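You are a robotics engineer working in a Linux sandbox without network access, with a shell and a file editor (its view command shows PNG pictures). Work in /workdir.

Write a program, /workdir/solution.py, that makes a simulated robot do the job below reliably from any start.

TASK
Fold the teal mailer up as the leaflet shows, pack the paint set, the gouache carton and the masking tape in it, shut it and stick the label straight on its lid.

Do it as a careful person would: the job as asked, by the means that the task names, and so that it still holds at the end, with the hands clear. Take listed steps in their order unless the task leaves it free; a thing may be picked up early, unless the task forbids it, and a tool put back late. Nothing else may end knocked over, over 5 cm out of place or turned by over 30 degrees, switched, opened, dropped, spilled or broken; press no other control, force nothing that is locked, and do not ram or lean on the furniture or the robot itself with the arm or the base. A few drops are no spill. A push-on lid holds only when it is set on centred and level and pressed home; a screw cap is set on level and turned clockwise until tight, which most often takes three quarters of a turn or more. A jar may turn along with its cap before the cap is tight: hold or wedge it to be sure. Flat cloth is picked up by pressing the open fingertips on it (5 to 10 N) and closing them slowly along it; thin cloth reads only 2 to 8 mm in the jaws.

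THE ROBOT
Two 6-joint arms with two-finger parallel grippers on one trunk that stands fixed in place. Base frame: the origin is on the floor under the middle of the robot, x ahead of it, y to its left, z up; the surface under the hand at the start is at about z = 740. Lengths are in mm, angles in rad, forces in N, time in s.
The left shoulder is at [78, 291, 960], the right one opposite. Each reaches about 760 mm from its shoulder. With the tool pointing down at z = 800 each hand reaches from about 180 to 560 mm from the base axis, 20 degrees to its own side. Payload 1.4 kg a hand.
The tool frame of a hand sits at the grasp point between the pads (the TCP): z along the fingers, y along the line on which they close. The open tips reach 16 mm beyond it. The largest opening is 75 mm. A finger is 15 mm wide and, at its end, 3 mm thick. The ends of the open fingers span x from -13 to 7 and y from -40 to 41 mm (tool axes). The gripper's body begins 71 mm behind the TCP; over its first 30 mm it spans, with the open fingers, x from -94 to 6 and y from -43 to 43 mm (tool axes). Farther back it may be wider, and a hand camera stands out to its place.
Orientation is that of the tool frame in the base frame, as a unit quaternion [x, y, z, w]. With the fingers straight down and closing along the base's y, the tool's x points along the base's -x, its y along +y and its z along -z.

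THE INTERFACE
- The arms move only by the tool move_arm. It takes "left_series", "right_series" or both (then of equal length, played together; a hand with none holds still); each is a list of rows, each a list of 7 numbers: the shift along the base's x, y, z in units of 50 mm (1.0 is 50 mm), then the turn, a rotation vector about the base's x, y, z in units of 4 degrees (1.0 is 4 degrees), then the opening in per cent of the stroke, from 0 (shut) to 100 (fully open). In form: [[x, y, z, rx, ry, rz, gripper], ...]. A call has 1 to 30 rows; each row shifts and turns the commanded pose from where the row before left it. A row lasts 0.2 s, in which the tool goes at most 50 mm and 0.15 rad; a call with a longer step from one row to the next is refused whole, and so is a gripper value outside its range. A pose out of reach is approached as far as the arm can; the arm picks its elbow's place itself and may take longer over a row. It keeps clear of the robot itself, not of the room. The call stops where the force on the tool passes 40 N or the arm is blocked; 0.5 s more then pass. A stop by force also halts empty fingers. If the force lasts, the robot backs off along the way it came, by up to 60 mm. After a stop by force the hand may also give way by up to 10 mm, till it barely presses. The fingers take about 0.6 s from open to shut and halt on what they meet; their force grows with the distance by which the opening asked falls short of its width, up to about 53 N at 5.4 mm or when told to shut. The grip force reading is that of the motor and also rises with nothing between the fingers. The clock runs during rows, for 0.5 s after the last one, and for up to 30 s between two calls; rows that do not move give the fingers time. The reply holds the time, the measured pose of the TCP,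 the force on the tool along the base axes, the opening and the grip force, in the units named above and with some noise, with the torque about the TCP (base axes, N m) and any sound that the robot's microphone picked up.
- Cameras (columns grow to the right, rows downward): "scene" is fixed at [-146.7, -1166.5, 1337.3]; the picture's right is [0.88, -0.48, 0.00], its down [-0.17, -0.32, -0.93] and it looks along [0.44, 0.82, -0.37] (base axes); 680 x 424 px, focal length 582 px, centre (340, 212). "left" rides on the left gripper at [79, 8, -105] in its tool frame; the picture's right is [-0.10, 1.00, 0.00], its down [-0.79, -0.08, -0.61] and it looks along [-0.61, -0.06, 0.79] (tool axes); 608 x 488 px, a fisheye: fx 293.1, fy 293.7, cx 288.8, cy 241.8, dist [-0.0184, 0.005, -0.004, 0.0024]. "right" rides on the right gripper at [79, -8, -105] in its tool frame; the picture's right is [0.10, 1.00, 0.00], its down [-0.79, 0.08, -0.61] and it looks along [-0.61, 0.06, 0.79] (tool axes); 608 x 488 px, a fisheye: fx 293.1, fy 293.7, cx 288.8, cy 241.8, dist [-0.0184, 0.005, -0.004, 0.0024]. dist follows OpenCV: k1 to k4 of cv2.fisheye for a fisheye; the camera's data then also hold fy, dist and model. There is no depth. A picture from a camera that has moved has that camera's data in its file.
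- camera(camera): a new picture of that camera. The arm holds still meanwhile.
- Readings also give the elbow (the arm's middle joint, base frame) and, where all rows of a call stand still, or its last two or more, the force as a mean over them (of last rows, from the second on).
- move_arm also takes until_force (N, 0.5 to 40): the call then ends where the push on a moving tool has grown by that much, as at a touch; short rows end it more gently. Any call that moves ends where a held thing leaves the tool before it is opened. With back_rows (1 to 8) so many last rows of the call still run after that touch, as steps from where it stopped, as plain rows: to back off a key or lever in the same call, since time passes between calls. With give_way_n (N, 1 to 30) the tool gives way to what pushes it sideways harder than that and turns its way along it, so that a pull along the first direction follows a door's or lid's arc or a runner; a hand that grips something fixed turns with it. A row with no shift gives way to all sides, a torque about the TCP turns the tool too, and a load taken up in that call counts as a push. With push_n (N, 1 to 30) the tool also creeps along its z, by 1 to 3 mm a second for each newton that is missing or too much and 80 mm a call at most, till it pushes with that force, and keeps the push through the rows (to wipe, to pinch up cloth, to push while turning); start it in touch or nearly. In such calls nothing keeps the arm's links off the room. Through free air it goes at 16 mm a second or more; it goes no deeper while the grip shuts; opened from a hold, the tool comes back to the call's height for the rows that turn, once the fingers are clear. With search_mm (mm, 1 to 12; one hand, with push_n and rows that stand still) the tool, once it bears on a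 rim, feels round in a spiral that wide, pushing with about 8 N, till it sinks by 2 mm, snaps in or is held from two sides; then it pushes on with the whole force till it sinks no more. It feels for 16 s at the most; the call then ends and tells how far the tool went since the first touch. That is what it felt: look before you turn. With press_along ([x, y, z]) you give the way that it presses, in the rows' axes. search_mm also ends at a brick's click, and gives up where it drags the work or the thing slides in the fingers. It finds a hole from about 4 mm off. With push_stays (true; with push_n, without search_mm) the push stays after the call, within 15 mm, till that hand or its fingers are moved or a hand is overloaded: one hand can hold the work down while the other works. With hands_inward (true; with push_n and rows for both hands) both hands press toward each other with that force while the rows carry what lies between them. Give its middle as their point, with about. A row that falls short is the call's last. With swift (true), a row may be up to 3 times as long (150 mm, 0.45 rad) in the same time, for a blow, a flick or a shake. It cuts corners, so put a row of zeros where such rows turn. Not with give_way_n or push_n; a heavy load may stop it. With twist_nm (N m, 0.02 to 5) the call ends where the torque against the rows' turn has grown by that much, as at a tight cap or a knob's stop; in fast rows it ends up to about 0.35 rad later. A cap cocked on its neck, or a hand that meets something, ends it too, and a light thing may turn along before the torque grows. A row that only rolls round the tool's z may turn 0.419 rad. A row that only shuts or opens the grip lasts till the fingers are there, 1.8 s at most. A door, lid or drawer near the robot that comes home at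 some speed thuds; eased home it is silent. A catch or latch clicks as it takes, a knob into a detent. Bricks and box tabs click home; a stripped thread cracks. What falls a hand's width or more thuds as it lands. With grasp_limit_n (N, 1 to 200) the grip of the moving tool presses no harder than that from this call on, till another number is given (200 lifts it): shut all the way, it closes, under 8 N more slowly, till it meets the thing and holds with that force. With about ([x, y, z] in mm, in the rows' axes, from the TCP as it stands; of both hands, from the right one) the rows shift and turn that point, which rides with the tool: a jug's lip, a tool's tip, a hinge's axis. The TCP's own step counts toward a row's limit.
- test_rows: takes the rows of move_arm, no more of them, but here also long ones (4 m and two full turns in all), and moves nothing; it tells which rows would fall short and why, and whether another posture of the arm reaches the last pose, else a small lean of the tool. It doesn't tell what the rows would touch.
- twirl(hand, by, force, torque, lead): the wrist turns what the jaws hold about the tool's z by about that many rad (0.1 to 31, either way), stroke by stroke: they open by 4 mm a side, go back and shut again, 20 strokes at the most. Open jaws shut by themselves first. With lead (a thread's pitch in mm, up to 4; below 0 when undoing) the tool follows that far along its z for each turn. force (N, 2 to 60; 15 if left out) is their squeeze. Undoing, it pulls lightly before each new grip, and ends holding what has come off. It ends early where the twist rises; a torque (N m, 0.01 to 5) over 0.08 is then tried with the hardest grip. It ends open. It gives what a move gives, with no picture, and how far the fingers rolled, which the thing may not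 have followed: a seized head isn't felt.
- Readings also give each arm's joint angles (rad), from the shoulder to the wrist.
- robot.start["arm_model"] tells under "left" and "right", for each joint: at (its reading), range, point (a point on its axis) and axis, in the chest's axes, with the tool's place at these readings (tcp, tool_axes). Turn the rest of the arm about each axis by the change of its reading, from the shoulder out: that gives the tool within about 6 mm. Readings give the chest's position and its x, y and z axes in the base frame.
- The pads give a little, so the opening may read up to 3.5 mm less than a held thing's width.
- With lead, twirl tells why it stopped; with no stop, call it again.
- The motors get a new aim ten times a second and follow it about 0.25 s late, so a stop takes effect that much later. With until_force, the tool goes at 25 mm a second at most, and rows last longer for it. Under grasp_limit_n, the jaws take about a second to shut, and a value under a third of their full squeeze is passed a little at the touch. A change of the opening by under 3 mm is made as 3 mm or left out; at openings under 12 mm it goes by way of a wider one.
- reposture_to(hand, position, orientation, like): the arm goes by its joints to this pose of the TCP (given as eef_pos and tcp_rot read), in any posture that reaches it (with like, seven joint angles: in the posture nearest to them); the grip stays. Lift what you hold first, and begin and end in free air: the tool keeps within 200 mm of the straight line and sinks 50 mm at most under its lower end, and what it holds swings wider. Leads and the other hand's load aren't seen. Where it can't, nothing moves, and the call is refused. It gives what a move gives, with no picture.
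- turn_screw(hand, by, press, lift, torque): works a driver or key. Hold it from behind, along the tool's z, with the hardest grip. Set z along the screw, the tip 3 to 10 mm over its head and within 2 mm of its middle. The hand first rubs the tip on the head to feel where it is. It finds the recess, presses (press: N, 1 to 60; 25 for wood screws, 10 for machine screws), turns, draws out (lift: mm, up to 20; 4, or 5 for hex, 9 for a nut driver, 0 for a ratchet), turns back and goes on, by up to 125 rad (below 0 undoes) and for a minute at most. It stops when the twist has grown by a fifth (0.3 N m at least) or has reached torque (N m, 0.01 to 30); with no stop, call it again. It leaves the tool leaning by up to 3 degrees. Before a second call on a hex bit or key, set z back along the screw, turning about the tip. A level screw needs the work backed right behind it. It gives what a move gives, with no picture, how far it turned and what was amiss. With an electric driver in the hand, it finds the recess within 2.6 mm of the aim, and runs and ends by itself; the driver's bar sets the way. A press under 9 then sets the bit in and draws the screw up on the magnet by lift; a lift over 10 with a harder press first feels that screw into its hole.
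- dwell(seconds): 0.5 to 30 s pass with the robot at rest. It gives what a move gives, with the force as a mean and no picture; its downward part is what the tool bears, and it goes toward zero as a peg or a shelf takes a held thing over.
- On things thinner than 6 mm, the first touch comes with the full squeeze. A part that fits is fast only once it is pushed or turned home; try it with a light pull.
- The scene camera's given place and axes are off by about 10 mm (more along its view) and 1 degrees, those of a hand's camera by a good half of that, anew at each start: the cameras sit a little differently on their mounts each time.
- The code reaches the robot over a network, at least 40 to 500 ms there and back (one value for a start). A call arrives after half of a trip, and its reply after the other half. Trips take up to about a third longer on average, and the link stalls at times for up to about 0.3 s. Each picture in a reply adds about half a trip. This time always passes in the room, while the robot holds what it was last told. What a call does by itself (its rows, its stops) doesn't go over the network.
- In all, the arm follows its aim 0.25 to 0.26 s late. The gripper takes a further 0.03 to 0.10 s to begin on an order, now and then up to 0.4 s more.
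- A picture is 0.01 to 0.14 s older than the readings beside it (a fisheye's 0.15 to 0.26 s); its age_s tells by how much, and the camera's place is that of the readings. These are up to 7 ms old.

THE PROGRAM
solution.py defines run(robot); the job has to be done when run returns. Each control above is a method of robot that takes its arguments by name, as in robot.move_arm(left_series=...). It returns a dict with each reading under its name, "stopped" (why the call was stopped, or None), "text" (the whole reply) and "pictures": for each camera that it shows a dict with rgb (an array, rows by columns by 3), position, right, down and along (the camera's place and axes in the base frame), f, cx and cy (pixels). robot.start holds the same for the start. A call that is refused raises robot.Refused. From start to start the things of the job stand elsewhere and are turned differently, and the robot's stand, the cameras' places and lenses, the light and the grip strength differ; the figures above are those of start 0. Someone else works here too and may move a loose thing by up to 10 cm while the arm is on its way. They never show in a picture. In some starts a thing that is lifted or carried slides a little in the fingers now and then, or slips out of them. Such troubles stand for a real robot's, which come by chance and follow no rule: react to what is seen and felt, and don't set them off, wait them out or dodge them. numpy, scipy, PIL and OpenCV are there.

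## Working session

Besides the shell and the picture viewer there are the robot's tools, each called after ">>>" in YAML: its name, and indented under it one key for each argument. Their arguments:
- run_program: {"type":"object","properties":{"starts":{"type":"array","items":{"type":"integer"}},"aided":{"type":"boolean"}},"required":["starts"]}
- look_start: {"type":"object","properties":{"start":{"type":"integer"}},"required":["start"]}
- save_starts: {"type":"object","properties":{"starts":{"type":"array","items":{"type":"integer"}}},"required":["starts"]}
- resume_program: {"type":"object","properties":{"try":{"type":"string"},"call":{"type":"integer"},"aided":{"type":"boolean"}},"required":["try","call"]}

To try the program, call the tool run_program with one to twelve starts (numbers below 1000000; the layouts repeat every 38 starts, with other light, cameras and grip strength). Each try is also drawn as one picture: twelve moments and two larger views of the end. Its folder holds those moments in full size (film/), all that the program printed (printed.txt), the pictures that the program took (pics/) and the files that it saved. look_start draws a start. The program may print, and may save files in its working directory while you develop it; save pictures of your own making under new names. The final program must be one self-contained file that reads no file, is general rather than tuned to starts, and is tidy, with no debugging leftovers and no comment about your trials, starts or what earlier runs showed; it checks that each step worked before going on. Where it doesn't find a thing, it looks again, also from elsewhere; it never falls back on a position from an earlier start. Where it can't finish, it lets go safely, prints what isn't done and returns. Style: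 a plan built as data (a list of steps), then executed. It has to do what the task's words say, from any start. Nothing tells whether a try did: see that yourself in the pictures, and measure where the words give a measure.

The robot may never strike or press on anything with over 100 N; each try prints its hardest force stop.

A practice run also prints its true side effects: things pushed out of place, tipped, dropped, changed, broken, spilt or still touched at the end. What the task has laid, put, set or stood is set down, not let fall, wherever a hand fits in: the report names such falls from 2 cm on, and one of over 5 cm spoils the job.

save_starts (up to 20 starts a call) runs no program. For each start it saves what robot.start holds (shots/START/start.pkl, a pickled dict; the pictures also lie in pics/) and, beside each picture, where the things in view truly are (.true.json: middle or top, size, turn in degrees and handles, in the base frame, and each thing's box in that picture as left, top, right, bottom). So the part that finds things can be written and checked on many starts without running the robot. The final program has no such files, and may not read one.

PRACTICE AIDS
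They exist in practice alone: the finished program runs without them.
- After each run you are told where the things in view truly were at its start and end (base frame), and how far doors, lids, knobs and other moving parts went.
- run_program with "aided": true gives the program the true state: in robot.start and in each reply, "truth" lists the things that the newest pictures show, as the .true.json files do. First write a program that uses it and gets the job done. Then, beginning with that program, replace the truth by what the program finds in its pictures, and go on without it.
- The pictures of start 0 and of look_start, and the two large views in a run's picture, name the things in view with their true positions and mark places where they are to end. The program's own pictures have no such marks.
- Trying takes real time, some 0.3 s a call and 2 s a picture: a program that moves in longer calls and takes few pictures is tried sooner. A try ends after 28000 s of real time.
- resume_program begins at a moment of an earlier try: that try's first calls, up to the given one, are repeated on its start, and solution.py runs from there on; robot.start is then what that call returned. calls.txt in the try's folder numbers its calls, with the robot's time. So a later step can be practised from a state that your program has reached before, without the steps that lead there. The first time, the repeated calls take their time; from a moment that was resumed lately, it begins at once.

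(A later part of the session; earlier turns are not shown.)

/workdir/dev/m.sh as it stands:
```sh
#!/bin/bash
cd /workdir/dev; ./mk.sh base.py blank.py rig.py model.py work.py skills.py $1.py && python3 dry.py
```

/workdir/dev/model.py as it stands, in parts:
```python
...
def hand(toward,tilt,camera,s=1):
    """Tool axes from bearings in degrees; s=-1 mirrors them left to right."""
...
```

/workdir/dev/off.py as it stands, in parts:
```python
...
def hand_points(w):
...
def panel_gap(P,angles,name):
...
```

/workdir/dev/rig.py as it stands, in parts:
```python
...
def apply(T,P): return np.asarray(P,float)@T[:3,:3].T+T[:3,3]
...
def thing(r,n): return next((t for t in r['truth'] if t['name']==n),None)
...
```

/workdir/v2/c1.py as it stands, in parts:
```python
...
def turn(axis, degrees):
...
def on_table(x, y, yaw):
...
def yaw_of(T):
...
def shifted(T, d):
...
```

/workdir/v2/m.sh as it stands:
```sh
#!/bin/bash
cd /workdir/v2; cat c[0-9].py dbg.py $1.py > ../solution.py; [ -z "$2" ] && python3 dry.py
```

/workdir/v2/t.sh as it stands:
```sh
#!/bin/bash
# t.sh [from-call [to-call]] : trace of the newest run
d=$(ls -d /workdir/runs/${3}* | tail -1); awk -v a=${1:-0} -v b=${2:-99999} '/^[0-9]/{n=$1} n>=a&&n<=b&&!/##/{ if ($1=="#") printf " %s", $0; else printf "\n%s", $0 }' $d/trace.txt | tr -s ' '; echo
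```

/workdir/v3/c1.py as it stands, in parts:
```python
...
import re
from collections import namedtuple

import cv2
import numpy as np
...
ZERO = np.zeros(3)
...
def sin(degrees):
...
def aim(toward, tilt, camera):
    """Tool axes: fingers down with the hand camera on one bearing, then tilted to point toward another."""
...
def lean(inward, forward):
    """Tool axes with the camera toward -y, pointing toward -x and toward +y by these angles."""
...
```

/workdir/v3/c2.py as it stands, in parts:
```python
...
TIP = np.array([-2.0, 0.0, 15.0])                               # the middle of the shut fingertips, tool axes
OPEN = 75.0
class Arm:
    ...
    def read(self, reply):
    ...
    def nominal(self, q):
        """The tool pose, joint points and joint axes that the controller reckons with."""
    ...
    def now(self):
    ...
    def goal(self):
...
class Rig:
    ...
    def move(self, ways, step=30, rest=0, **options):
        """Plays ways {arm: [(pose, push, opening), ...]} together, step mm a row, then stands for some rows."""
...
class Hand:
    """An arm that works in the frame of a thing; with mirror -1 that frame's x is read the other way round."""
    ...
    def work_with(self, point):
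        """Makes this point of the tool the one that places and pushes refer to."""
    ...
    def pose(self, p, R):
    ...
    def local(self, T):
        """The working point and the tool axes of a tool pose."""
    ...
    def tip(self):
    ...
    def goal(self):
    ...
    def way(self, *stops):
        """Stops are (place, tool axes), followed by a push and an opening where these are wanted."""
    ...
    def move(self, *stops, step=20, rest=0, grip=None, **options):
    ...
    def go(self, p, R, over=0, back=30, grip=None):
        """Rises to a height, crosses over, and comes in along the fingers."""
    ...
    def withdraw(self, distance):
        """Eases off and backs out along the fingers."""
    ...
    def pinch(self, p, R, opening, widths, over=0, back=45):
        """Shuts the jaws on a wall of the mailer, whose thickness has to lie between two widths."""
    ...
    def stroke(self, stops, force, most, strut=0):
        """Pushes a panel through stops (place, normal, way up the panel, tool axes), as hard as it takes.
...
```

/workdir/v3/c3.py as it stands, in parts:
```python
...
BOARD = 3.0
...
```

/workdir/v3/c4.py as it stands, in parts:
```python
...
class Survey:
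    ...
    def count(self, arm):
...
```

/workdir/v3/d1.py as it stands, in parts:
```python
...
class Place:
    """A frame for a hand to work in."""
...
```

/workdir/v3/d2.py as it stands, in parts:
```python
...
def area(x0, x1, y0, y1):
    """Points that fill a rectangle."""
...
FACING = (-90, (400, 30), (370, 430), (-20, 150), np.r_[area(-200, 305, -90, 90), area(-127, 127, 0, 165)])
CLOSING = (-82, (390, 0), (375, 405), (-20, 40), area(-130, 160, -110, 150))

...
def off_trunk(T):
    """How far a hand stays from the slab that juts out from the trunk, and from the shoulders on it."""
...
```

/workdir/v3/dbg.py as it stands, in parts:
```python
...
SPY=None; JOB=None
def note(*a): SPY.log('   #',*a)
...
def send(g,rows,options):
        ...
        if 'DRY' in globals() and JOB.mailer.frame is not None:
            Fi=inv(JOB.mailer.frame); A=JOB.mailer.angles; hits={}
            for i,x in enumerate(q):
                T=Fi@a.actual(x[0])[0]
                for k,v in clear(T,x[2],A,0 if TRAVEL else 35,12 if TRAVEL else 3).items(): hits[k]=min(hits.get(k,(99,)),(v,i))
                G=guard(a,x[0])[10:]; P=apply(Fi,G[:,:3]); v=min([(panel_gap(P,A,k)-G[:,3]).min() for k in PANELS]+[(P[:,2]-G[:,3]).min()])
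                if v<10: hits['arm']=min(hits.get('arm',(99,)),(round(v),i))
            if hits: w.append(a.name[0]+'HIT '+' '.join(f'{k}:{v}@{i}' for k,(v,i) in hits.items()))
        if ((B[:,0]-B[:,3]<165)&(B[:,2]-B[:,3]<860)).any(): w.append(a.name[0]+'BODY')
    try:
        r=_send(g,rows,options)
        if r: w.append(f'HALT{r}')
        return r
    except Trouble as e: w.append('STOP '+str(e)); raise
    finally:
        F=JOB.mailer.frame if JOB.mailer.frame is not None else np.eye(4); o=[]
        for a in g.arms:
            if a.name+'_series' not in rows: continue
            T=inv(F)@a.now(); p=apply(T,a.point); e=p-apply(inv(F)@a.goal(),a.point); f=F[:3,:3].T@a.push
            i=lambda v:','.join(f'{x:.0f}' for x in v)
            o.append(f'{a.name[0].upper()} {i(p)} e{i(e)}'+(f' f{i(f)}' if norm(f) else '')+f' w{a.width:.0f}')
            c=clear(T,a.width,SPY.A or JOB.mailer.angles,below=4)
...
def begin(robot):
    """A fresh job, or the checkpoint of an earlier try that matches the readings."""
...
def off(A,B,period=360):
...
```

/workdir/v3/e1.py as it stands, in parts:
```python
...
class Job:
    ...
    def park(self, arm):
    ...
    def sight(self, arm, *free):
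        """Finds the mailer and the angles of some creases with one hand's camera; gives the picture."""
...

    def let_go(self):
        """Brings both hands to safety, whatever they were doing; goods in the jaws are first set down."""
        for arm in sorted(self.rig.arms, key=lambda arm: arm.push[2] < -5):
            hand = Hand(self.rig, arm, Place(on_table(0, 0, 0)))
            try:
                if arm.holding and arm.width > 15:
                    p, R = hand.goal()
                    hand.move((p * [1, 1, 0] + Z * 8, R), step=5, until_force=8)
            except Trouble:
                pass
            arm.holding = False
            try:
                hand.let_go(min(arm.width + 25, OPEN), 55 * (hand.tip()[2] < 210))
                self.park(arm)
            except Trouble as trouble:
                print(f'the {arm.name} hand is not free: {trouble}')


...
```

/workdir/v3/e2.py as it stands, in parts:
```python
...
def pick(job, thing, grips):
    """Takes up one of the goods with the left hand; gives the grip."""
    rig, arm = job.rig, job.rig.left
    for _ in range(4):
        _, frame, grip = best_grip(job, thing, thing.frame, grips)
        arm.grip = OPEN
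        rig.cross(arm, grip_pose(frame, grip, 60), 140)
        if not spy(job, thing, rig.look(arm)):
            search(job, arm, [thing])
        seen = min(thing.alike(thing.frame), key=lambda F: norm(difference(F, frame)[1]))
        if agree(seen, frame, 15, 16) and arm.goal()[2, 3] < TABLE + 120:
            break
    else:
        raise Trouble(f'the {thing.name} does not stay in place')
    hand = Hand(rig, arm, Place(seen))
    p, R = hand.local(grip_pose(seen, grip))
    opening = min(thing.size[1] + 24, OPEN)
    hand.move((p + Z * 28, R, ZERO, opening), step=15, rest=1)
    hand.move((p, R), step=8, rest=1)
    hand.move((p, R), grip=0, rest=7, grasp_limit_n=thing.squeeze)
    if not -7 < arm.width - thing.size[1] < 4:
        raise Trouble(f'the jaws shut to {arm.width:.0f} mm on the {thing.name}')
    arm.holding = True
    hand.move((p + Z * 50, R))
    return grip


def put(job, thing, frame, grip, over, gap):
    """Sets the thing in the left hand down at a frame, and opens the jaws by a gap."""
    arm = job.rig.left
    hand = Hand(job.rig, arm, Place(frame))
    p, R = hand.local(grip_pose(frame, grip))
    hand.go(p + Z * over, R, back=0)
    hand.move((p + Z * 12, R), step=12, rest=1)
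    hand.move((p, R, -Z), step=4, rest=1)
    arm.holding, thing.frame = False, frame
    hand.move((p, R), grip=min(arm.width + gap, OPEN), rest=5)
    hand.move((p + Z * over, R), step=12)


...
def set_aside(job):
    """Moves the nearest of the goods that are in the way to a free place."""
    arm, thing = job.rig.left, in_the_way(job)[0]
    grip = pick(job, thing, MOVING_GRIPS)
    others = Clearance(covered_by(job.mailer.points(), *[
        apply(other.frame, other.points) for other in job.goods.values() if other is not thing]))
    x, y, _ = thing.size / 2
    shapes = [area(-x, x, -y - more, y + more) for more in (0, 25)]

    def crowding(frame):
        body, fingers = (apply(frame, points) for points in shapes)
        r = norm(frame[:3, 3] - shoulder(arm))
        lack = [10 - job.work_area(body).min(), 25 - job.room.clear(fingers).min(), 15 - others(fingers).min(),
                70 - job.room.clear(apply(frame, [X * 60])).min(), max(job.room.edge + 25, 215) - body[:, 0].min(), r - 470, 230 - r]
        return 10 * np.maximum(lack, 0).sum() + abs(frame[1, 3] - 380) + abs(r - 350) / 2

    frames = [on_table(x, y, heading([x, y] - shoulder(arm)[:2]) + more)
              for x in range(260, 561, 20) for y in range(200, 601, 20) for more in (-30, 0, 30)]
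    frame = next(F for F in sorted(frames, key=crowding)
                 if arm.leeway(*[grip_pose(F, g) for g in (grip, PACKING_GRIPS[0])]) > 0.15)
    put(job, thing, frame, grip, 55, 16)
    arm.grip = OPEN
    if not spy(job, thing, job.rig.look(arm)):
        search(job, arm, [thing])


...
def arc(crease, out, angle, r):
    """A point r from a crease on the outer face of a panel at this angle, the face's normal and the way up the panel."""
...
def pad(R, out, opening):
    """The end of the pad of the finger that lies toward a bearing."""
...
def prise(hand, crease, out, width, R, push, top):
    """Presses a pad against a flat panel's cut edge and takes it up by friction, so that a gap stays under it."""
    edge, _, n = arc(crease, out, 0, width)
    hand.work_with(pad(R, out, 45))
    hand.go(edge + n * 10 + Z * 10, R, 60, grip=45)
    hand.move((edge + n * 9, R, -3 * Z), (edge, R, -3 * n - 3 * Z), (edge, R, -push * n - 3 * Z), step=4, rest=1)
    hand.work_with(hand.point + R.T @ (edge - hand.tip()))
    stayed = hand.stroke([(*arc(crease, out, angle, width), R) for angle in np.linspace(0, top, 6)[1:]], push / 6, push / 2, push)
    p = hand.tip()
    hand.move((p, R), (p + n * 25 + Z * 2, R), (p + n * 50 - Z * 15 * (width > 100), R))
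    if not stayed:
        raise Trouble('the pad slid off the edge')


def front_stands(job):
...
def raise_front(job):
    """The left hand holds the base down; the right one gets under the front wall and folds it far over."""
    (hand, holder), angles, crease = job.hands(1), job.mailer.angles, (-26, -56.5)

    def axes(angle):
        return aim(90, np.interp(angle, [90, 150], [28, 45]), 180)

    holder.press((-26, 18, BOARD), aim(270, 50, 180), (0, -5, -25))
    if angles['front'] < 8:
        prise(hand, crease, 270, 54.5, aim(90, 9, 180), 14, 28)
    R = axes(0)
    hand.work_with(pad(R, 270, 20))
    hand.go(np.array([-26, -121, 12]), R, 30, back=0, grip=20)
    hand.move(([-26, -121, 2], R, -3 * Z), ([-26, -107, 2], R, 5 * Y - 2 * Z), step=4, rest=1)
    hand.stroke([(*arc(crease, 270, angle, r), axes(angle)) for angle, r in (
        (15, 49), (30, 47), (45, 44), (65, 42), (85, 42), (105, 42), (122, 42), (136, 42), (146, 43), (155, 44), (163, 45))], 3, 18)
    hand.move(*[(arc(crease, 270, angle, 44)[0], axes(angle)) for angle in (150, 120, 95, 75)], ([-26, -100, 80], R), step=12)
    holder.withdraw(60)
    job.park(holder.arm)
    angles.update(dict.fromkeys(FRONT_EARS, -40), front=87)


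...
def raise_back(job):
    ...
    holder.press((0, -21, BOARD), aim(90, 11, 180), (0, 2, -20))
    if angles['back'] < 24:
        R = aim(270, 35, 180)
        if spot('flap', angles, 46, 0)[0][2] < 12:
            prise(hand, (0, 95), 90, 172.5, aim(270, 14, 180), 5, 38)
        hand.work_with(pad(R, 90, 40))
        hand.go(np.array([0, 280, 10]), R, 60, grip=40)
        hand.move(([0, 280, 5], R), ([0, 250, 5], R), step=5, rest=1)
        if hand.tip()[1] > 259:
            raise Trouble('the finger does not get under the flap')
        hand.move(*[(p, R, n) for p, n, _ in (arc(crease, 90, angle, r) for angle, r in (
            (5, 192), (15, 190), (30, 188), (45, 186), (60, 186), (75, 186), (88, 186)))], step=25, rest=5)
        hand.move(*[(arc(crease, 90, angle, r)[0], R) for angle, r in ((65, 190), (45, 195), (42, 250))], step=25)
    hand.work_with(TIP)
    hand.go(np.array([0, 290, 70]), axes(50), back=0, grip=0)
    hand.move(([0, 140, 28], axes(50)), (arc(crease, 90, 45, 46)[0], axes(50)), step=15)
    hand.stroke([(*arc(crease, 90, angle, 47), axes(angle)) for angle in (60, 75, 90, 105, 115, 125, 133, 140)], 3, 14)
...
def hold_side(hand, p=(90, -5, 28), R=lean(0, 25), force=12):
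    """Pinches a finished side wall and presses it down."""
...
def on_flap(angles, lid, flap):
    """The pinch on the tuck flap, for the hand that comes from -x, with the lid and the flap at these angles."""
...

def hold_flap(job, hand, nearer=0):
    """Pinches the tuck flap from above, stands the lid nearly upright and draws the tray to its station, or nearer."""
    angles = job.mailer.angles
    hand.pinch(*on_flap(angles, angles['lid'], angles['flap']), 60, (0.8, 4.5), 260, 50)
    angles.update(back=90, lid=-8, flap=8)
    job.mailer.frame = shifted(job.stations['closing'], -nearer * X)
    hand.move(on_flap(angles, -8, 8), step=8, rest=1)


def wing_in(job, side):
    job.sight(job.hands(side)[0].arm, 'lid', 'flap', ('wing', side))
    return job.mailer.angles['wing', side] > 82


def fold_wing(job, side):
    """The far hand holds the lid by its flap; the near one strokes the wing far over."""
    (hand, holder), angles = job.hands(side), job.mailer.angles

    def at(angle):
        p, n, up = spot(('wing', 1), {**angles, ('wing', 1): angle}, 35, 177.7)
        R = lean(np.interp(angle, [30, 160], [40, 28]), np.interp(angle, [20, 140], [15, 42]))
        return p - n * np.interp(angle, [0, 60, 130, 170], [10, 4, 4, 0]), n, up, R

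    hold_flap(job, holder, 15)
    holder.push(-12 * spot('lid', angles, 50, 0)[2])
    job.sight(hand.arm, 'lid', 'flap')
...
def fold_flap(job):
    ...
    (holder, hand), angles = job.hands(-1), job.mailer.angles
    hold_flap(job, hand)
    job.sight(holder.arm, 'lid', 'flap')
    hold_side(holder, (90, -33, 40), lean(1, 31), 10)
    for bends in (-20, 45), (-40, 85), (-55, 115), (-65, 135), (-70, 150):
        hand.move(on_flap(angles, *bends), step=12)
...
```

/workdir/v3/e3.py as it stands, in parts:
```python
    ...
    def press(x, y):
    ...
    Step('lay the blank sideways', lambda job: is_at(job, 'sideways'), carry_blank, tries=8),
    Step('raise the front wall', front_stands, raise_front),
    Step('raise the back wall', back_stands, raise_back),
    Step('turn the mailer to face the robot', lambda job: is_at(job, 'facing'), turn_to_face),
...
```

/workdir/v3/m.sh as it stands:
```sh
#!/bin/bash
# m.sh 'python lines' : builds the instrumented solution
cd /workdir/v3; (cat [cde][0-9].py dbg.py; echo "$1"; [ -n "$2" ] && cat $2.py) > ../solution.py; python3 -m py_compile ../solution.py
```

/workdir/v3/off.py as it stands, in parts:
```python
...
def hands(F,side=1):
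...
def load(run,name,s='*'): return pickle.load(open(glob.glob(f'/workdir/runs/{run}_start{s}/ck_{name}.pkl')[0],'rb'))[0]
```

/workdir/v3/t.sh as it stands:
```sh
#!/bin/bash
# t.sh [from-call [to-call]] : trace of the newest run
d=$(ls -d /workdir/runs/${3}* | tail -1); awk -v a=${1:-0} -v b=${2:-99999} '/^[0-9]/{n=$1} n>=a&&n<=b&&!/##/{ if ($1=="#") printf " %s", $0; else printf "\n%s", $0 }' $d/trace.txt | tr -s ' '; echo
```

```bash
cd /workdir/v3; cat > x1.py <<'E'
def experiment(robot):
    begin(robot); job=JOB
    front_stands(job)
    (hand, holder), crease = job.hands(1), (-26, -56.5)
    holder.press((-26, 18, BOARD), aim(270, 50, 180), (0, -5, -25))
    for push,tilt,down,roll,follow in [(10,9,3,0,0),(10,9,7,0,0),(10,6,5,0,0),(10,20,5,0,0),(10,9,5,15,0),(10,9,5,-15,0),(10,9,5,0,.5)]*2:
        R=aim(90,tilt,180); edge,_,n=arc(crease,270,0,54.5); note('TRY',push,tilt,down,roll,follow); f0=SPY.A['front']
        hand.work_with(pad(R,270,45))
        hand.go(edge+n*10+Z*10,R,20,grip=45,back=0)
        hand.move((edge+n*9,R,-down*Z),(edge,R,-3*n-down*Z),(edge,R,-push*n-down*Z),step=4,rest=1)
        hand.work_with(hand.point+R.T@(edge-hand.tip())); c=SPY.calls
        try: st=hand.stroke([(*arc(crease,270,a,54.5),turn(Y,roll*min(a/11,1))@aim(90,tilt-follow*a,180)) for a in np.linspace(0,28,6)[1:]],2.3,7,push)
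        except Trouble: st=False
        print(push,tilt,down,roll,follow,'from %.1f'%f0,st,SPY.calls-c,'overlap %.1f'%(54.5*sin(SPY.A['front'])-hand.tip()[2]))
        p=hand.tip(); R1=hand.goal()[1]; hand.move((p,R1),(p+Z*15*(not st),R1),(edge+n*30+Z*35,R))
        hand.work_with(TIP); hand.move(([-26,-100,35],R,ZERO,0),([-26,-100,3],R,-5*Z,0),step=8,rest=8); hand.move(([-26,-100,25],R))
E
./m.sh '' x1
```

```text
(no output)
```

>>> resume_program:
  try: "138_start0"
  call: 147
  aided: true

```text
start 0: the program ran to its end; ended at 687 s after 151 calls; force stops 0; side effects: pc mailer is still touched; picture: runs/142_start0/film.png
truly, at the start (base frame, mm): teal mailer middle [474.0, -78.0, 741.0], turned -129.0 degrees; paint set middle [401.0, 197.0, 750.0], turned 83.0 degrees; teal mailer inside top [477.0, -80.0, 743.0], turned -129.0 degrees; gouache carton middle [494.0, 246.0, 751.0], turned 84.0 degrees; masking tape middle [643.0, 205.0, 749.0], turned 25.0 degrees; label middle [513.0, -452.0, 815.0], turned -80.0 degrees; teal mailer right front ear middle [338.0, -115.0, 741.0], turned to -0.0 degrees (shut 90.0, open 0.0); teal mailer right wall top middle [379.0, -196.0, 741.0], turned to 0.0 degrees (shut 90.0, open 0.0); teal mailer right inner wall middle [360.0, -220.0, 741.0], turned to 0.0 degrees (shut 90.0, open 0.0); teal mailer right outer wall middle [399.0, -172.0, 741.0], turned to -0.0 degrees (shut 90.0, open 0.0); teal mailer front wall middle [409.0, -25.0, 741.0], turned to 0.0 degrees (shut 90.0, open 0.0); teal mailer right back ear middle [467.0, -219.0, 741.0], turned to 0.0 degrees (shut 90.0, open 0.0); teal mailer back wall middle [540.0, -130.0, 741.0], turned to -0.0 degrees (shut 90.0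, open 0.0); teal mailer left front ear middle [482.0, 64.0, 741.0], turned to -0.0 degrees (shut 90.0, open 0.0); teal mailer right lid wing middle [541.0, -262.0, 741.0], turned to 0.0 degrees (shut 90.0, open 0.0); teal mailer left outer wall middle [550.0, 17.0, 741.0], turned to -0.0 degrees (shut 90.0, open 0.0)
truly, at the end (base frame, mm): teal mailer middle [384.0, -25.0, 741.0], turned 0.0 degrees; paint set middle [402.0, 372.0, 750.0], turned -18.0 degrees; teal mailer inside top [384.0, -21.0, 743.0], turned 0.0 degrees; gouache carton middle [522.0, 371.0, 751.0], turned -21.0 degrees; masking tape middle [643.0, 205.0, 749.0], turned 25.0 degrees; label middle [513.0, -452.0, 815.0], turned -80.0 degrees; teal mailer front wall middle [384.0, -108.0, 745.0], turned to 7.9 degrees (shut 90.0, open 0.0); teal mailer back wall middle [384.0, 59.0, 742.0], turned to 0.0 degrees (shut 90.0, open 0.0); teal mailer left front ear middle [269.0, -108.0, 745.0], turned to -0.0 degrees (shut 90.0, open 0.0); teal mailer left outer wall middle [263.0, -25.0, 741.0], turned to -0.8 degrees (shut 90.0, open 0.0); teal mailer left back ear middle [269.0, 58.0, 742.0], turned to 0.0 degrees (shut 90.0, open 0.0); teal mailer left wall top middle [232.0, -25.0, 741.0], turned to 0.2 degrees (shut 90.0, open 0.0); teal mailer lid middle [383.0, 142.0, 742.0], turned to -0.0 degrees (shut 90.0, open 0.0); teal mailer right outer wall middle [505.0, -25.0, 742.0], turned to 0.1 degrees (shut 90.0, open 0.0); teal mailer right front ear middle [499.0, -107.0, 745.0], turned to 0.0 degrees (shut 90.0, open 0.0); teal mailer right back ear middle [498.0, 58.0, 742.0], turned to 0.1 degrees (shut 90.0, open 0.0)
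truly, parts that move: teal mailer right front ear turns from 90 (shut) to 0 (open) degrees: -0 at the start, -0 to -0 on the way, 0 at the end; teal mailer right wall top turns from 90 (shut) to 0 (open) degrees: 0 at the start, 0 to 0 on the way, 0 at the end; teal mailer right inner wall turns from 90 (shut) to 0 (open) degrees: 0 at the start, 0 to 0 on the way, 0 at the end; teal mailer right outer wall turns from 90 (shut) to 0 (open) degrees: -0 at the start, -0 to 0.1 on the way, 0.1 at the end; teal mailer front wall turns from 90 (shut) to 0 (open) degrees: 0 at the start, 0 to 39.4 on the way, 7.9 at the end; teal mailer right back ear turns from 90 (shut) to 0 (open) degrees: 0 at the start, 0 to 0.1 on the way, 0.1 at the end; teal mailer back wall turns from 90 (shut) to 0 (open) degrees: -0 at the start, -0 to -0 on the way, 0 at the end; teal mailer left front ear turns from 90 (shut) to 0 (open) degrees: -0 at the start, -0 to -0 on the way, -0 at the end
resume 138_start0 4.0 0.0
10 9 3 0 0 from 0.0 True 6 overlap 0.1
10 9 7 0 0 from 6.2 True 6 overlap 5.7
10 6 5 0 0 from 8.0 True 5 overlap 6.3
10 20 5 0 0 from 7.5 True 5 overlap 7.3
10 9 5 15 0 from 7.6 True 6 overlap 8.3
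10 9 5 -15 0 from 7.9 True 5 overlap 8.8
10 9 5 0 0.5 from 8.0 True 6 overlap 6.5
10 9 3 0 0 from 8.0 True 5 overlap 7.1
10 9 7 0 0 from 7.7 True 6 overlap 7.2
10 6 5 0 0 from 8.0 True 5 overlap 7.9
10 20 5 0 0 from 7.7 True 5 overlap 8.0
10 9 5 15 0 from 7.8 True 6 overlap 9.7
10 9 5 -15 0 from 7.9 True 5 overlap 8.7
10 9 5 0 0.5 from 7.9 True 6 overlap 6.6
END 298 t686 fr=8 Ol=-1 @=(384,-25,741,0,0) paint=18,397,-18,z10,t0 gouac=138,396,-21,z11,t0 maski=259,230,25,z9,t0 label=129,-427,-80,z75,t0
```

```bash
cd /workdir/v3; ./t.sh 139 186 138_start11 | sed 's/# STEP.*//' | cut -c1-130 | grep -v '| *$' | tr '\n' ';'; echo; echo; ./t.sh 180 215 138_start25 | sed 's/# STEP.*//' | cut -c1-130 | grep -v '| *$' | tr '\n' ';'
```

```text
;139 R 2,-18,10 e2,3,7 f-0,2,-20 w0 | @=(393,-23,741,-1,0);143 L -1,266,24 e-1,-0,1 f-0,-5,0 w46 | ba=4 li=4;144 L -1,263,44 e-1,1,-1 f-0,-5,-1 w46 | ba=7 li=7 fl=2;145 L 0,257,66 e0,2,-1 f-0,-5,-1 w46 | ba=9 li=11 fl=3;146 L -1,248,87 e-1,4,-0 f-0,-5,-2 w46 | ba=12 li=14 fl=5;147 L -1,235,108 e-1,3,2 f-0,-5,-2 w46 | ba=13 li=22;148 L 0,286,94 e1,2,1 w45 | ba=0 li=4 fl=0;151 L 0,260,4 e0,10,-1 w42 | li=5;156 R 3,-19,7 e3,2,4 w0 | @=(393,-23,742,-1,0);157 R 5,-16,9 e5,5,6 w25 !fr | fr=87 @=(393,-25,742,0,0);160 R -23,-186,201 e1,-0,-1 w0 | # SEE 2,1,-0 # ACT 5 raise_back;164 R 2,-18,10 e2,3,7 f-0,2,-20 w0 | @=(393,-25,741,0,0);168 L 1,65,189 e1,0,1 f-0,-1,0 w40 | ba=72 li=20 fl=3;169 L 0,242,168 e0,-1,1 w40 | ba=32 li=8 fl=1;171 L 1,93,28 e1,3,-5 w0 !li,Wr | ba=38;172 L 1,81,40 e1,-1,-2 f-0,-3,2 w0 | ba=58;173 L 0,72,45 e0,2,-2 f-0,-2,1 w0 | ba=70;174 L 0,59,48 e0,1,-1 f-0,-3,0 w0 | ba=88;175 L 2,47,48 e2,1,1 f-0,-4,-0 w0 | ba=103 li=6;176 L 2,45,42 e2,7,-2 f-0,-4,-2 w0 | ba=107 li=0;177 L 2,39,39 e2,8,-2 f-0,-6,-3 w0 | ba=116 li=-12;178 L 3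,34,37 e3,8,0 f-0,-7,-5 w0 | ba=125 li=-23;179 L 3,28,33 e3,6,1 f-0,-9,-8 w0 | BEl=-1 ba=135 li=-36 BEr=-1;180 L 3,27,32 e3,5,-1 f-0,-11,-9 w0 | BEl=-5 ba=138 li=-39 BEr=-5 GAP34/6;181 L 3,27,32 e3,5,-1 f-0,-11,-9 w0 | BEl=-6 BEr=-6 GAP34/6;182 L 3,27,32 e3,5,-1 f-0,-11,-9 w0 | GAP34/6;183 L 1,261,72 e1,1,2 w0 | BEl=-1 ba=77 li=-20 BEr=-1;184 R 1,-42,110 e1,0,-1 w0 | fl=-1;186 R -24,-183,201 e1,2,-1 w0 | # SEE 1,1,-0 fl=5/-1 ;

;182 R 0,-19,9 e0,2,6 f0,2,-20 w0 | @=(388,-13,741,-1,0);186 L -1,265,26 e-1,-1,3 f-0,-5,0 w46 | ba=4 li=4;187 L -2,263,44 e-2,1,-1 f-0,-5,-1 w46 | ba=7 fl=2 li=7;188 L -2,257,65 e-2,2,-2 f-0,-5,-2 w46 | ba=10 fl=3 li=10;189 L -3,229,89 e-3,-15,1 f-0,-5,-2 w45 | ba=0 fl=0 li=0;196 R -1,-21,7 e-1,0,4 w0 | @=(388,-13,742,-1,0);197 R 0,-18,8 e0,3,5 w25 !fr | fr=86 @=(388,-14,742,-1,0);200 R -24,-183,202 e-0,3,1 w0 | # SEE -1,5,1 # ACT 5 raise_back;204 R 0,-22,9 e0,-1,6 f0,2,-20 w0 | @=(388,-14,741,-1,0);208 L -0,266,24 e-0,0,2 f-0,-5,0 w44 | ba=4 li=4;209 L 0,263,44 e0,1,-1 f-0,-5,-1 w44 | ba=6 fl=1 li=7;210 L -1,256,66 e-1,2,-1 f-0,-5,-1 w44 | ba=10 fl=3 li=11;211 L -1,249,86 e-1,4,-1 f-0,-5,-2 w44 | ba=13 fl=4 li=14;212 L -1,235,107 e-1,3,1 f-0,-5,-2 w44 | fl=5 li=22;213 L -1,286,95 e-0,1,2 w44 | ba=0 fl=1 li=4;
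```

```bash
cd /workdir/v3; cat > /tmp/ed.py <<'E'
def sub(f,a,b,n=1):
    s=open('/workdir/v3/'+f).read(); assert s.count(a)>=1 and (n==0 or s.count(a)==n),(f,a,s.count(a)); open('/workdir/v3/'+f,'w').write(s.replace(a,b))
def between(f,a,b,new):
    s=open('/workdir/v3/'+f).read(); i=s.index(a); j=s.index(b,i+1) if b else len(s); open('/workdir/v3/'+f,'w').write(s[:i]+new+s[j:])
E
cp /tmp/ed.py ed.py; python3 - <<'E'
from ed import *
between('e1.py','    def let_go(self):','\n\n# -----','''    def let_go(self):
        """Brings both hands to safety, whatever they were doing; goods in the jaws are first set down."""
        for arm in sorted(self.rig.arms, key=lambda arm: arm.push[2] < -5):
            hand = Hand(self.rig, arm, Place(on_table(0, 0, 0)))
            with suppress(Trouble):
                hand.move(hand.local(arm.now()), step=8)
                if arm.holding and arm.width > 15:
                    p, R = hand.goal()
                    hand.move((p * [1, 1, 0] + Z * 8, R), step=5, until_force=8)
            arm.holding = False
            with suppress(Trouble):
                hand.move(hand.goal(), grip=min(arm.width + 25 * (arm.width > arm.grip + 0.6), OPEN), rest=3)
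            with suppress(Trouble):
                hand.withdraw(55 * (hand.tip()[2] < 200))
            with suppress(Trouble):
                self.park(arm)
''')
sub('c1.py','from collections import namedtuple\n','from collections import namedtuple\nfrom contextlib import suppress\n')
sub('e2.py','''    hand.move((edge + n * 9, R, -3 * Z), (edge, R, -3 * n - 3 * Z), (edge, R, -push * n - 3 * Z), step=4, rest=1)
    hand.work_with(hand.point + R.T @ (edge - hand.tip()))
    stayed = hand.stroke([(*arc(crease, out, angle, width), R) for angle in np.linspace(0, top, 6)[1:]], push / 6, push / 2, push)
    p = hand.tip()
    hand.move((p, R), (p + n * 25 + Z * 2, R), (p + n * 50 - Z * 15 * (width > 100), R))
''','''    hand.move((edge + n * 9, R, -4 * Z), (edge, R, -3 * n - 4 * Z), (edge, R, -push * n - 3 * Z), step=4, rest=1)
    hand.work_with(hand.point + R.T @ (edge - hand.tip()))
    stops = [(*arc(crease, out, top * k / 5, width), turn(Y, -6 * min(k, 2)) @ R) for k in range(1, 6)]
    stayed = hand.stroke(stops, push / 5, push * 0.6, push)
    p, rolled = hand.tip(), hand.goal()[1]
    hand.move((p, rolled), (p + n * 25 + Z * 2, rolled), (p + n * 50 - Z * 15 * (width > 100), R))
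''')
sub('e2.py','aim(90, 9, 180), 14, 28)','aim(90, 9, 180), 10, 28)')
sub('e2.py','hand.tip()[1] > 259','hand.tip()[1] > 264')
between('e2.py','def hold_flap','def wing_in','''def hold_flap(job, hand, x):
    """Pinches the tuck flap from above, stands the lid nearly upright and draws the tray to a distance from the robot."""
    angles, station = job.mailer.angles, job.stations['closing']
    hand.pinch(*on_flap(angles, angles['lid'], angles['flap']), 60, (0.8, 4.5), 260, 50)
    angles.update(back=90, lid=-8, flap=8)
    job.mailer.frame = on_table(x, station[1, 3], yaw_of(station))
    hand.move(on_flap(angles, -8, 8), step=8, rest=1)


''')
sub('e2.py','hold_flap(job, holder, 15)','hold_flap(job, holder, 375)')
sub('e2.py','''    hold_flap(job, hand)
    job.sight(holder.arm, 'lid', 'flap')
    hold_side(holder, (90, -33, 40), lean(1, 31), 10)
    for bends in (-20, 45), (-40, 85),''','''    hold_flap(job, hand, 398)
    job.sight(holder.arm, 'lid', 'flap')
    hold = np.array([90, -39, 40]), lean(1, 33)
    hold_side(holder, *hold, force=1)
    job.mailer.frame = shifted(job.mailer.frame, 18 * X)
    job.rig.move({**holder.way((*hold, -8 * Z)), **hand.way(on_flap(angles, -20, 45))}, step=8)
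    for bends in (-40, 85),''')
sub('e2.py','hand.move((p + Z * 50, R))','hand.move((p + Z * 38, R))')
sub('e2.py','put(job, thing, frame, grip, 55, 16)','put(job, thing, frame, grip, 38, 16)')
sub('e2.py','    hand.move((p + Z * over, R), step=12)\n','    hand.move((p + Z * max(over, 55), R), step=12)\n')
sub('e3.py',"front_stands, raise_front)","front_stands, raise_front, tries=5)")
sub('e3.py',"back_stands, raise_back)","back_stands, raise_back, tries=5)")
sub('d2.py','area(-130, 160, -110, 150))','area(-130, 160, -110, 170))')
sub('dbg.py',"        if ((B[:,0]-B[:,3]<165)&(B[:,2]-B[:,3]<860)).any(): w.append(a.name[0]+'BODY')","        b=min(off_trunk(a.nominal(x)[0]) for x in qc)\n        if b<5: w.append(a.name[0]+f'BODY{b:.0f}')")
sub('dbg.py',"except Trouble as e: w.append('STOP '+str(e)); raise","except Trouble as e: w.append('STOP '+str(e)[22:90]+' '.join(l[:200] for l in SPY.last['text'].split('\\n') if 'of reach' in l)); raise")
E
./m.sh 'GIVE_UP=2'; for s in 11 25; do python3 dry.py $s | tail -3 | cut -c1-250; grep 'GAP\|JOI\|BODY\|TROU\|STEP' /tmp/dry/$s/trace.txt | sed 's/ [LR] .*|//; s/[lr]HIT[^A-Z]*//; s/# STEP\([0-9]*\).*/S\1/' | tr -s ' \n' ' ' | cut -c1-1500; echo; done
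```

```text
0@0 1@0 2@13x2 3@37 4@49 5@80 6@115 7@128 8@147 9@166 10@231x0 11@231 12@263x0 13@263 14@275 15@299 16@323 17@350 18@371 19@387 20@403 21@430 END 481 t939  
 S0 S1 S2 S3 S4 S5 S6 S7 S8 S9 S10 S11 253 FEl:0@0 lBODY5 S12 S13 S14 S15 S16 330 lBODY3 331 lBODY-1 S17 S18 S19 S20 S21 

0@0 1@0 2@13x3 3@49 4@61 5@92 6@127 7@140 8@159 9@178 10@243x0 11@243 12@275x0 13@275 14@287 15@311 16@335 17@362 18@383 19@399 20@415 21@442 END 493 t963  
 S0 S1 S2 S3 S4 S5 S6 S7 S8 S9 S10 S11 S12 S13 S14 S15 S16 342 lBODY3 343 lBODY-1 S17 S18 S19 S20 S21 
```

```bash
cd /workdir/v3; sed -n 1,75p c3.py; cat > /tmp/a.py <<'E'
exec(open('/workdir/v3/off.py').read())
J=load('138','16.0',25); A={**J.mailer.angles,'back':91,'lid':-7,'flap':6,('wing',-1):95}
h,_=hands(on_table(392,0,-82),-1)
for y,z,f in itertools.product((-33,-26,-20),(40,),(24,28,32)):
    R=lean(1,f); p=np.array([90,y,z]); T=h.pose(p,R); L=inv(h.thing.frame)@T
    P=apply(L,hand_points(38)); Pa=np.concatenate([P-L[:3,2]*b for b in range(0,50,5)])
    print(y,z,f,round(off_trunk(T)),[round(panel_gap(Pa,A,n).min()) for n in ('front',('wing',-1))])
E
python3 /tmp/a.py
```

```text
# ---------------------------------------------------------------- the mailer

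BOARD = 3.0
SIDES = (1, -1)


def die_cut():
    """name: (parent, a point of the crease, the way from the crease to the free edge, outline), lying flat."""
    def whole(half):
        return half + [(-x, y) for x, y in half[::-1]]

    notch = [(5.5, -101.6), (9.5, -105.5), (10.9, -111)]
    panels = {
        'base': (None, None, None, whole([(93.2, -56.5), (93.2, 56.5)])),
        'front': ('base', (0, -56.5), (0, -1), whole(notch + [(89.9, -111), (89.9, -56.5)])),
        'back': ('base', (0, 56.5), (0, 1), whole([(89.9, 56.5), (89.9, 111.7)])),
        'lid': ('back', (0, 111.7), (0, 1), whole([(82, 111.7), (82, 221)])),
        'flap': ('lid', (0, 221), (0, 1), whole([(77, 221), (77, 248), (74.5, 258), (68.5, 264), (60, 267.5)])),
    }
    ear = [(89.9, 59), (137.7, 59), (141.9, 63.5), (141.9, 93.3), (117.5, 107.3), (89.9, 109.4)]
    wing = [(82, 113), (89.9, 115.5), (103, 123), (112, 133.5), (127.5, 159.5), (127.5, 198), (82, 213.5)]
    for s in SIDES:
        for name, parent, outline in (
                ('front ear', 'front', [(x, -y) for x, y in ear]), ('back ear', 'back', ear), ('wing', 'lid', wing),
                ('outer', 'base', [(93.2, -57), (148.3, -57), (148.3, 57), (93.2, 57)]),
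                ('top', ('outer', s), [(148.3, -53.8), (155.1, -53.8), (155.1, 53.8), (148.3, 53.8)]),
                ('inner', ('top', s), [(155.1, -53.8), (208, -50.4), (208, 50.4), (155.1, 53.8)])):
            panels[name, s] = (parent, (s * outline[0][0], 0), (s, 0), [(s * x, y) for x, y in outline])
    return panels


PANELS = die_cut()


def panel_pose(name, angles):
    """Carries points of the flat blank to where they lie with the creases at these angles."""
    parent, point, out, _ = PANELS[name]
    if parent is None:
        return np.eye(4)
    crease = about(np.r_[point, BOARD / 2], turn((out[1], -out[0], 0), angles.get(name, 0)))
    return panel_pose(parent, angles) @ crease


def spot(name, angles, r, along):
    """A point r from a panel's crease on its outer face, the face's normal and the way up the panel."""
    _, point, out, _ = PANELS[name]
    P, out = panel_pose(name, angles), np.r_[out, 0]
    return apply(P, np.r_[point, 0] + out * r + np.abs(np.cross(out, Z)) * along), P[:3, 2], P[:3, :3] @ out


def hangs_on(name, crease):
    return name == crease or name is not None and hangs_on(PANELS[name][0], crease)


def flat_map():
    """The number of the panel at each half millimetre of the flat blank, and -1 beside it."""
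    cells = np.full((1200, 1200), -1, np.int16)
    for k, panel in enumerate(PANELS.values()):
        cv2.fillPoly(cells, [np.int32(np.round(np.array(panel[3]) * 2 + 600))], k)
    return cells


FLAT = flat_map()


def panel_at(points):
    return FLAT[tuple(np.clip(points[..., k] * 2 + 600.5, 0, 1199).astype(int) for k in (1, 0))]


def rim(step=5.0):
    """Points round all panels of the flat blank; for each the way along the edge, the way out and the panel's number."""
    found = []
    for k, panel in enumerate(PANELS.values()):
        corners = np.c_[panel[3], np.zeros(len(panel[3]))]
        sense = np.sign(np.cross(corners, np.roll(corners, -1, 0))[:, 2].sum())
-33 40 24 25 [8, 2]
-33 40 28 18 [6, 4]
-33 40 32 13 [4, 10]
-26 40 24 32 [14, 0]
-26 40 28 25 [12, 4]
-26 40 32 20 [10, 7]
-20 40 24 38 [19, 0]
-20 40 28 31 [17, 4]
-20 40 32 26 [15, 4]
```

```bash
cd /workdir/v3; python3 - <<'E'
from ed import *
sub('e2.py','np.array([90, -39, 40]), lean(1, 33)','np.array([90, -28, 40]), lean(1, 31)')
sub('e2.py','hold_flap(job, hand, 398)','hold_flap(job, hand, 394)')
E
./m.sh 'GIVE_UP=2'
```

```text
(no output)
```

>>> resume_program:
  try: "138_start11"
  call: 379
  aided: true

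```text
start 11: the program ran to its end; ended at 1240 s after 197 calls; force stops 0; side effects: none; picture: runs/143_start11/film.png
truly, at the start (base frame, mm): teal mailer middle [424.0, 25.0, 741.0], turned -67.0 degrees; paint set middle [518.0, 330.0, 750.0], turned 20.0 degrees; teal mailer inside top [428.0, 27.0, 743.0], turned -67.0 degrees; gouache carton middle [405.0, 340.0, 751.0], turned 161.0 degrees; masking tape middle [441.0, 507.0, 749.0], turned 161.0 degrees; label middle [473.0, -305.0, 815.0], turned -85.0 degrees; teal mailer left inner wall middle [353.0, 193.0, 741.0], turned to 0.0 degrees (shut 90.0, open 0.0); sienna watercolour pan middle [393.0, -558.0, 752.0], turned -91.0 degrees; teal mailer left wall top middle [365.0, 165.0, 741.0], turned to 0.0 degrees (shut 90.0, open 0.0); teal mailer left outer wall middle [377.0, 136.0, 741.0], turned to -0.0 degrees (shut 90.0, open 0.0); lime watercolour pan middle [457.0, -557.0, 752.0], turned -84.0 degrees; rose watercolour pan middle [393.0, -603.0, 752.0], turned -90.0 degrees; teal mailer left front ear middle [303.0, 98.0, 741.0], turned to -0.0 degrees (shut 90.0, open 0.0); label feeder middle [523.0, -301.0, 777.0], turned -85.0 degrees; teal mailer left back ear middle [455.0, 163.0, 741.0], turned to 0.0 degrees (shut 90.0, open 0.0); grey watercolour pan middle [457.0, -605.0, 752.0], turned -93.0 degrees
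truly, at the end (base frame, mm): label middle [403.0, 2.0, 796.0], turned -84.0 degrees; label feeder middle [523.0, -301.0, 777.0], turned -85.0 degrees; teal mailer right wall top middle [411.0, -94.0, 797.0], turned to 80.6 degrees (shut 90.0, open 0.0); teal mailer left wall top middle [395.0, 85.0, 797.0], turned to 82.4 degrees (shut 90.0, open 0.0); teal mailer right outer wall middle [411.0, -98.0, 769.0], turned to 89.6 degrees (shut 90.0, open 0.0); teal mailer right inner wall middle [411.0, -91.0, 771.0], turned to 98.6 degrees (shut 90.0, open 0.0); sienna watercolour pan middle [393.0, -558.0, 752.0], turned -91.0 degrees; teal mailer left outer wall middle [395.0, 89.0, 769.0], turned to 89.5 degrees (shut 90.0, open 0.0); teal mailer left inner wall middle [395.0, 82.0, 770.0], turned to 96.8 degrees (shut 90.0, open 0.0); teal mailer left lid wing middle [396.0, 75.0, 774.0], turned to 95.5 degrees (shut 90.0, open 0.0); lime watercolour pan middle [457.0, -557.0, 752.0], turned -84.0 degrees; rose watercolour pan middle [393.0, -603.0, 752.0], turned -90.0 degrees; teal mailer front wall middle [346.0, -10.0, 769.0], turned to 89.3 degrees (shut 90.0, open 0.0); teal mailer tuck flap middle [349.0, -9.0, 768.0], turned to 88.4 degrees (shut 90.0, open 0.0); teal mailer lid middle [403.0, -5.0, 794.0], turned to 91.1 degrees (shut 90.0, open 0.0); grey watercolour pan middle [457.0, -605.0, 752.0], turned -93.0 degrees
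truly, parts that move: teal mailer left inner wall turns from 90 (shut) to 0 (open) degrees: 0 at the start, 0 to 106.9 on the way, 96.8 at the end; teal mailer left wall top turns from 90 (shut) to 0 (open) degrees: 0 at the start, 0 to 99.2 on the way, 82.4 at the end; teal mailer left outer wall turns from 90 (shut) to 0 (open) degrees: -0 at the start, -0 to 90.5 on the way, 89.5 at the end; teal mailer left front ear turns from 90 (shut) to 0 (open) degrees: -0 at the start, -77.6 to 172 on the way, 89.5 at the end; teal mailer left back ear turns from 90 (shut) to 0 (open) degrees: 0 at the start, -5.9 to 171.9 on the way, 89.5 at the end; teal mailer right front ear turns from 90 (shut) to 0 (open) degrees: -0 at the start, -77.6 to 172 on the way, 89.5 at the end; teal mailer left lid wing turns from 90 (shut) to 0 (open) degrees: 0 at the start, -0.7 to 172 on the way, 95.5 at the end; teal mailer front wall turns from 90 (shut) to 0 (open) degrees: 0 at the start, 0 to 160.8 on the way, 89.3 at the end
resume 138_start11 16.0 0.0
16@379 17@405 18@426 19@442 20@458 stick the label on: not to be seen: label
21@495x2 END 576 t1240 Il=97 Tl=82 Ol=90 FEl=90 BEl=90 FEr=90 Wl=96 fr=89 ba=91 Or=90 li=91 BEr=90 Tr=81 Wr=94 Ir=99 fl=88 @=(403,-5,741,-85,0) paint=-29,-12,0,z13,t0 gouac=0,40,0,z14,t0 maski=46,-4,-20,z12,t0 label=-7,1,1,z56,t2
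```

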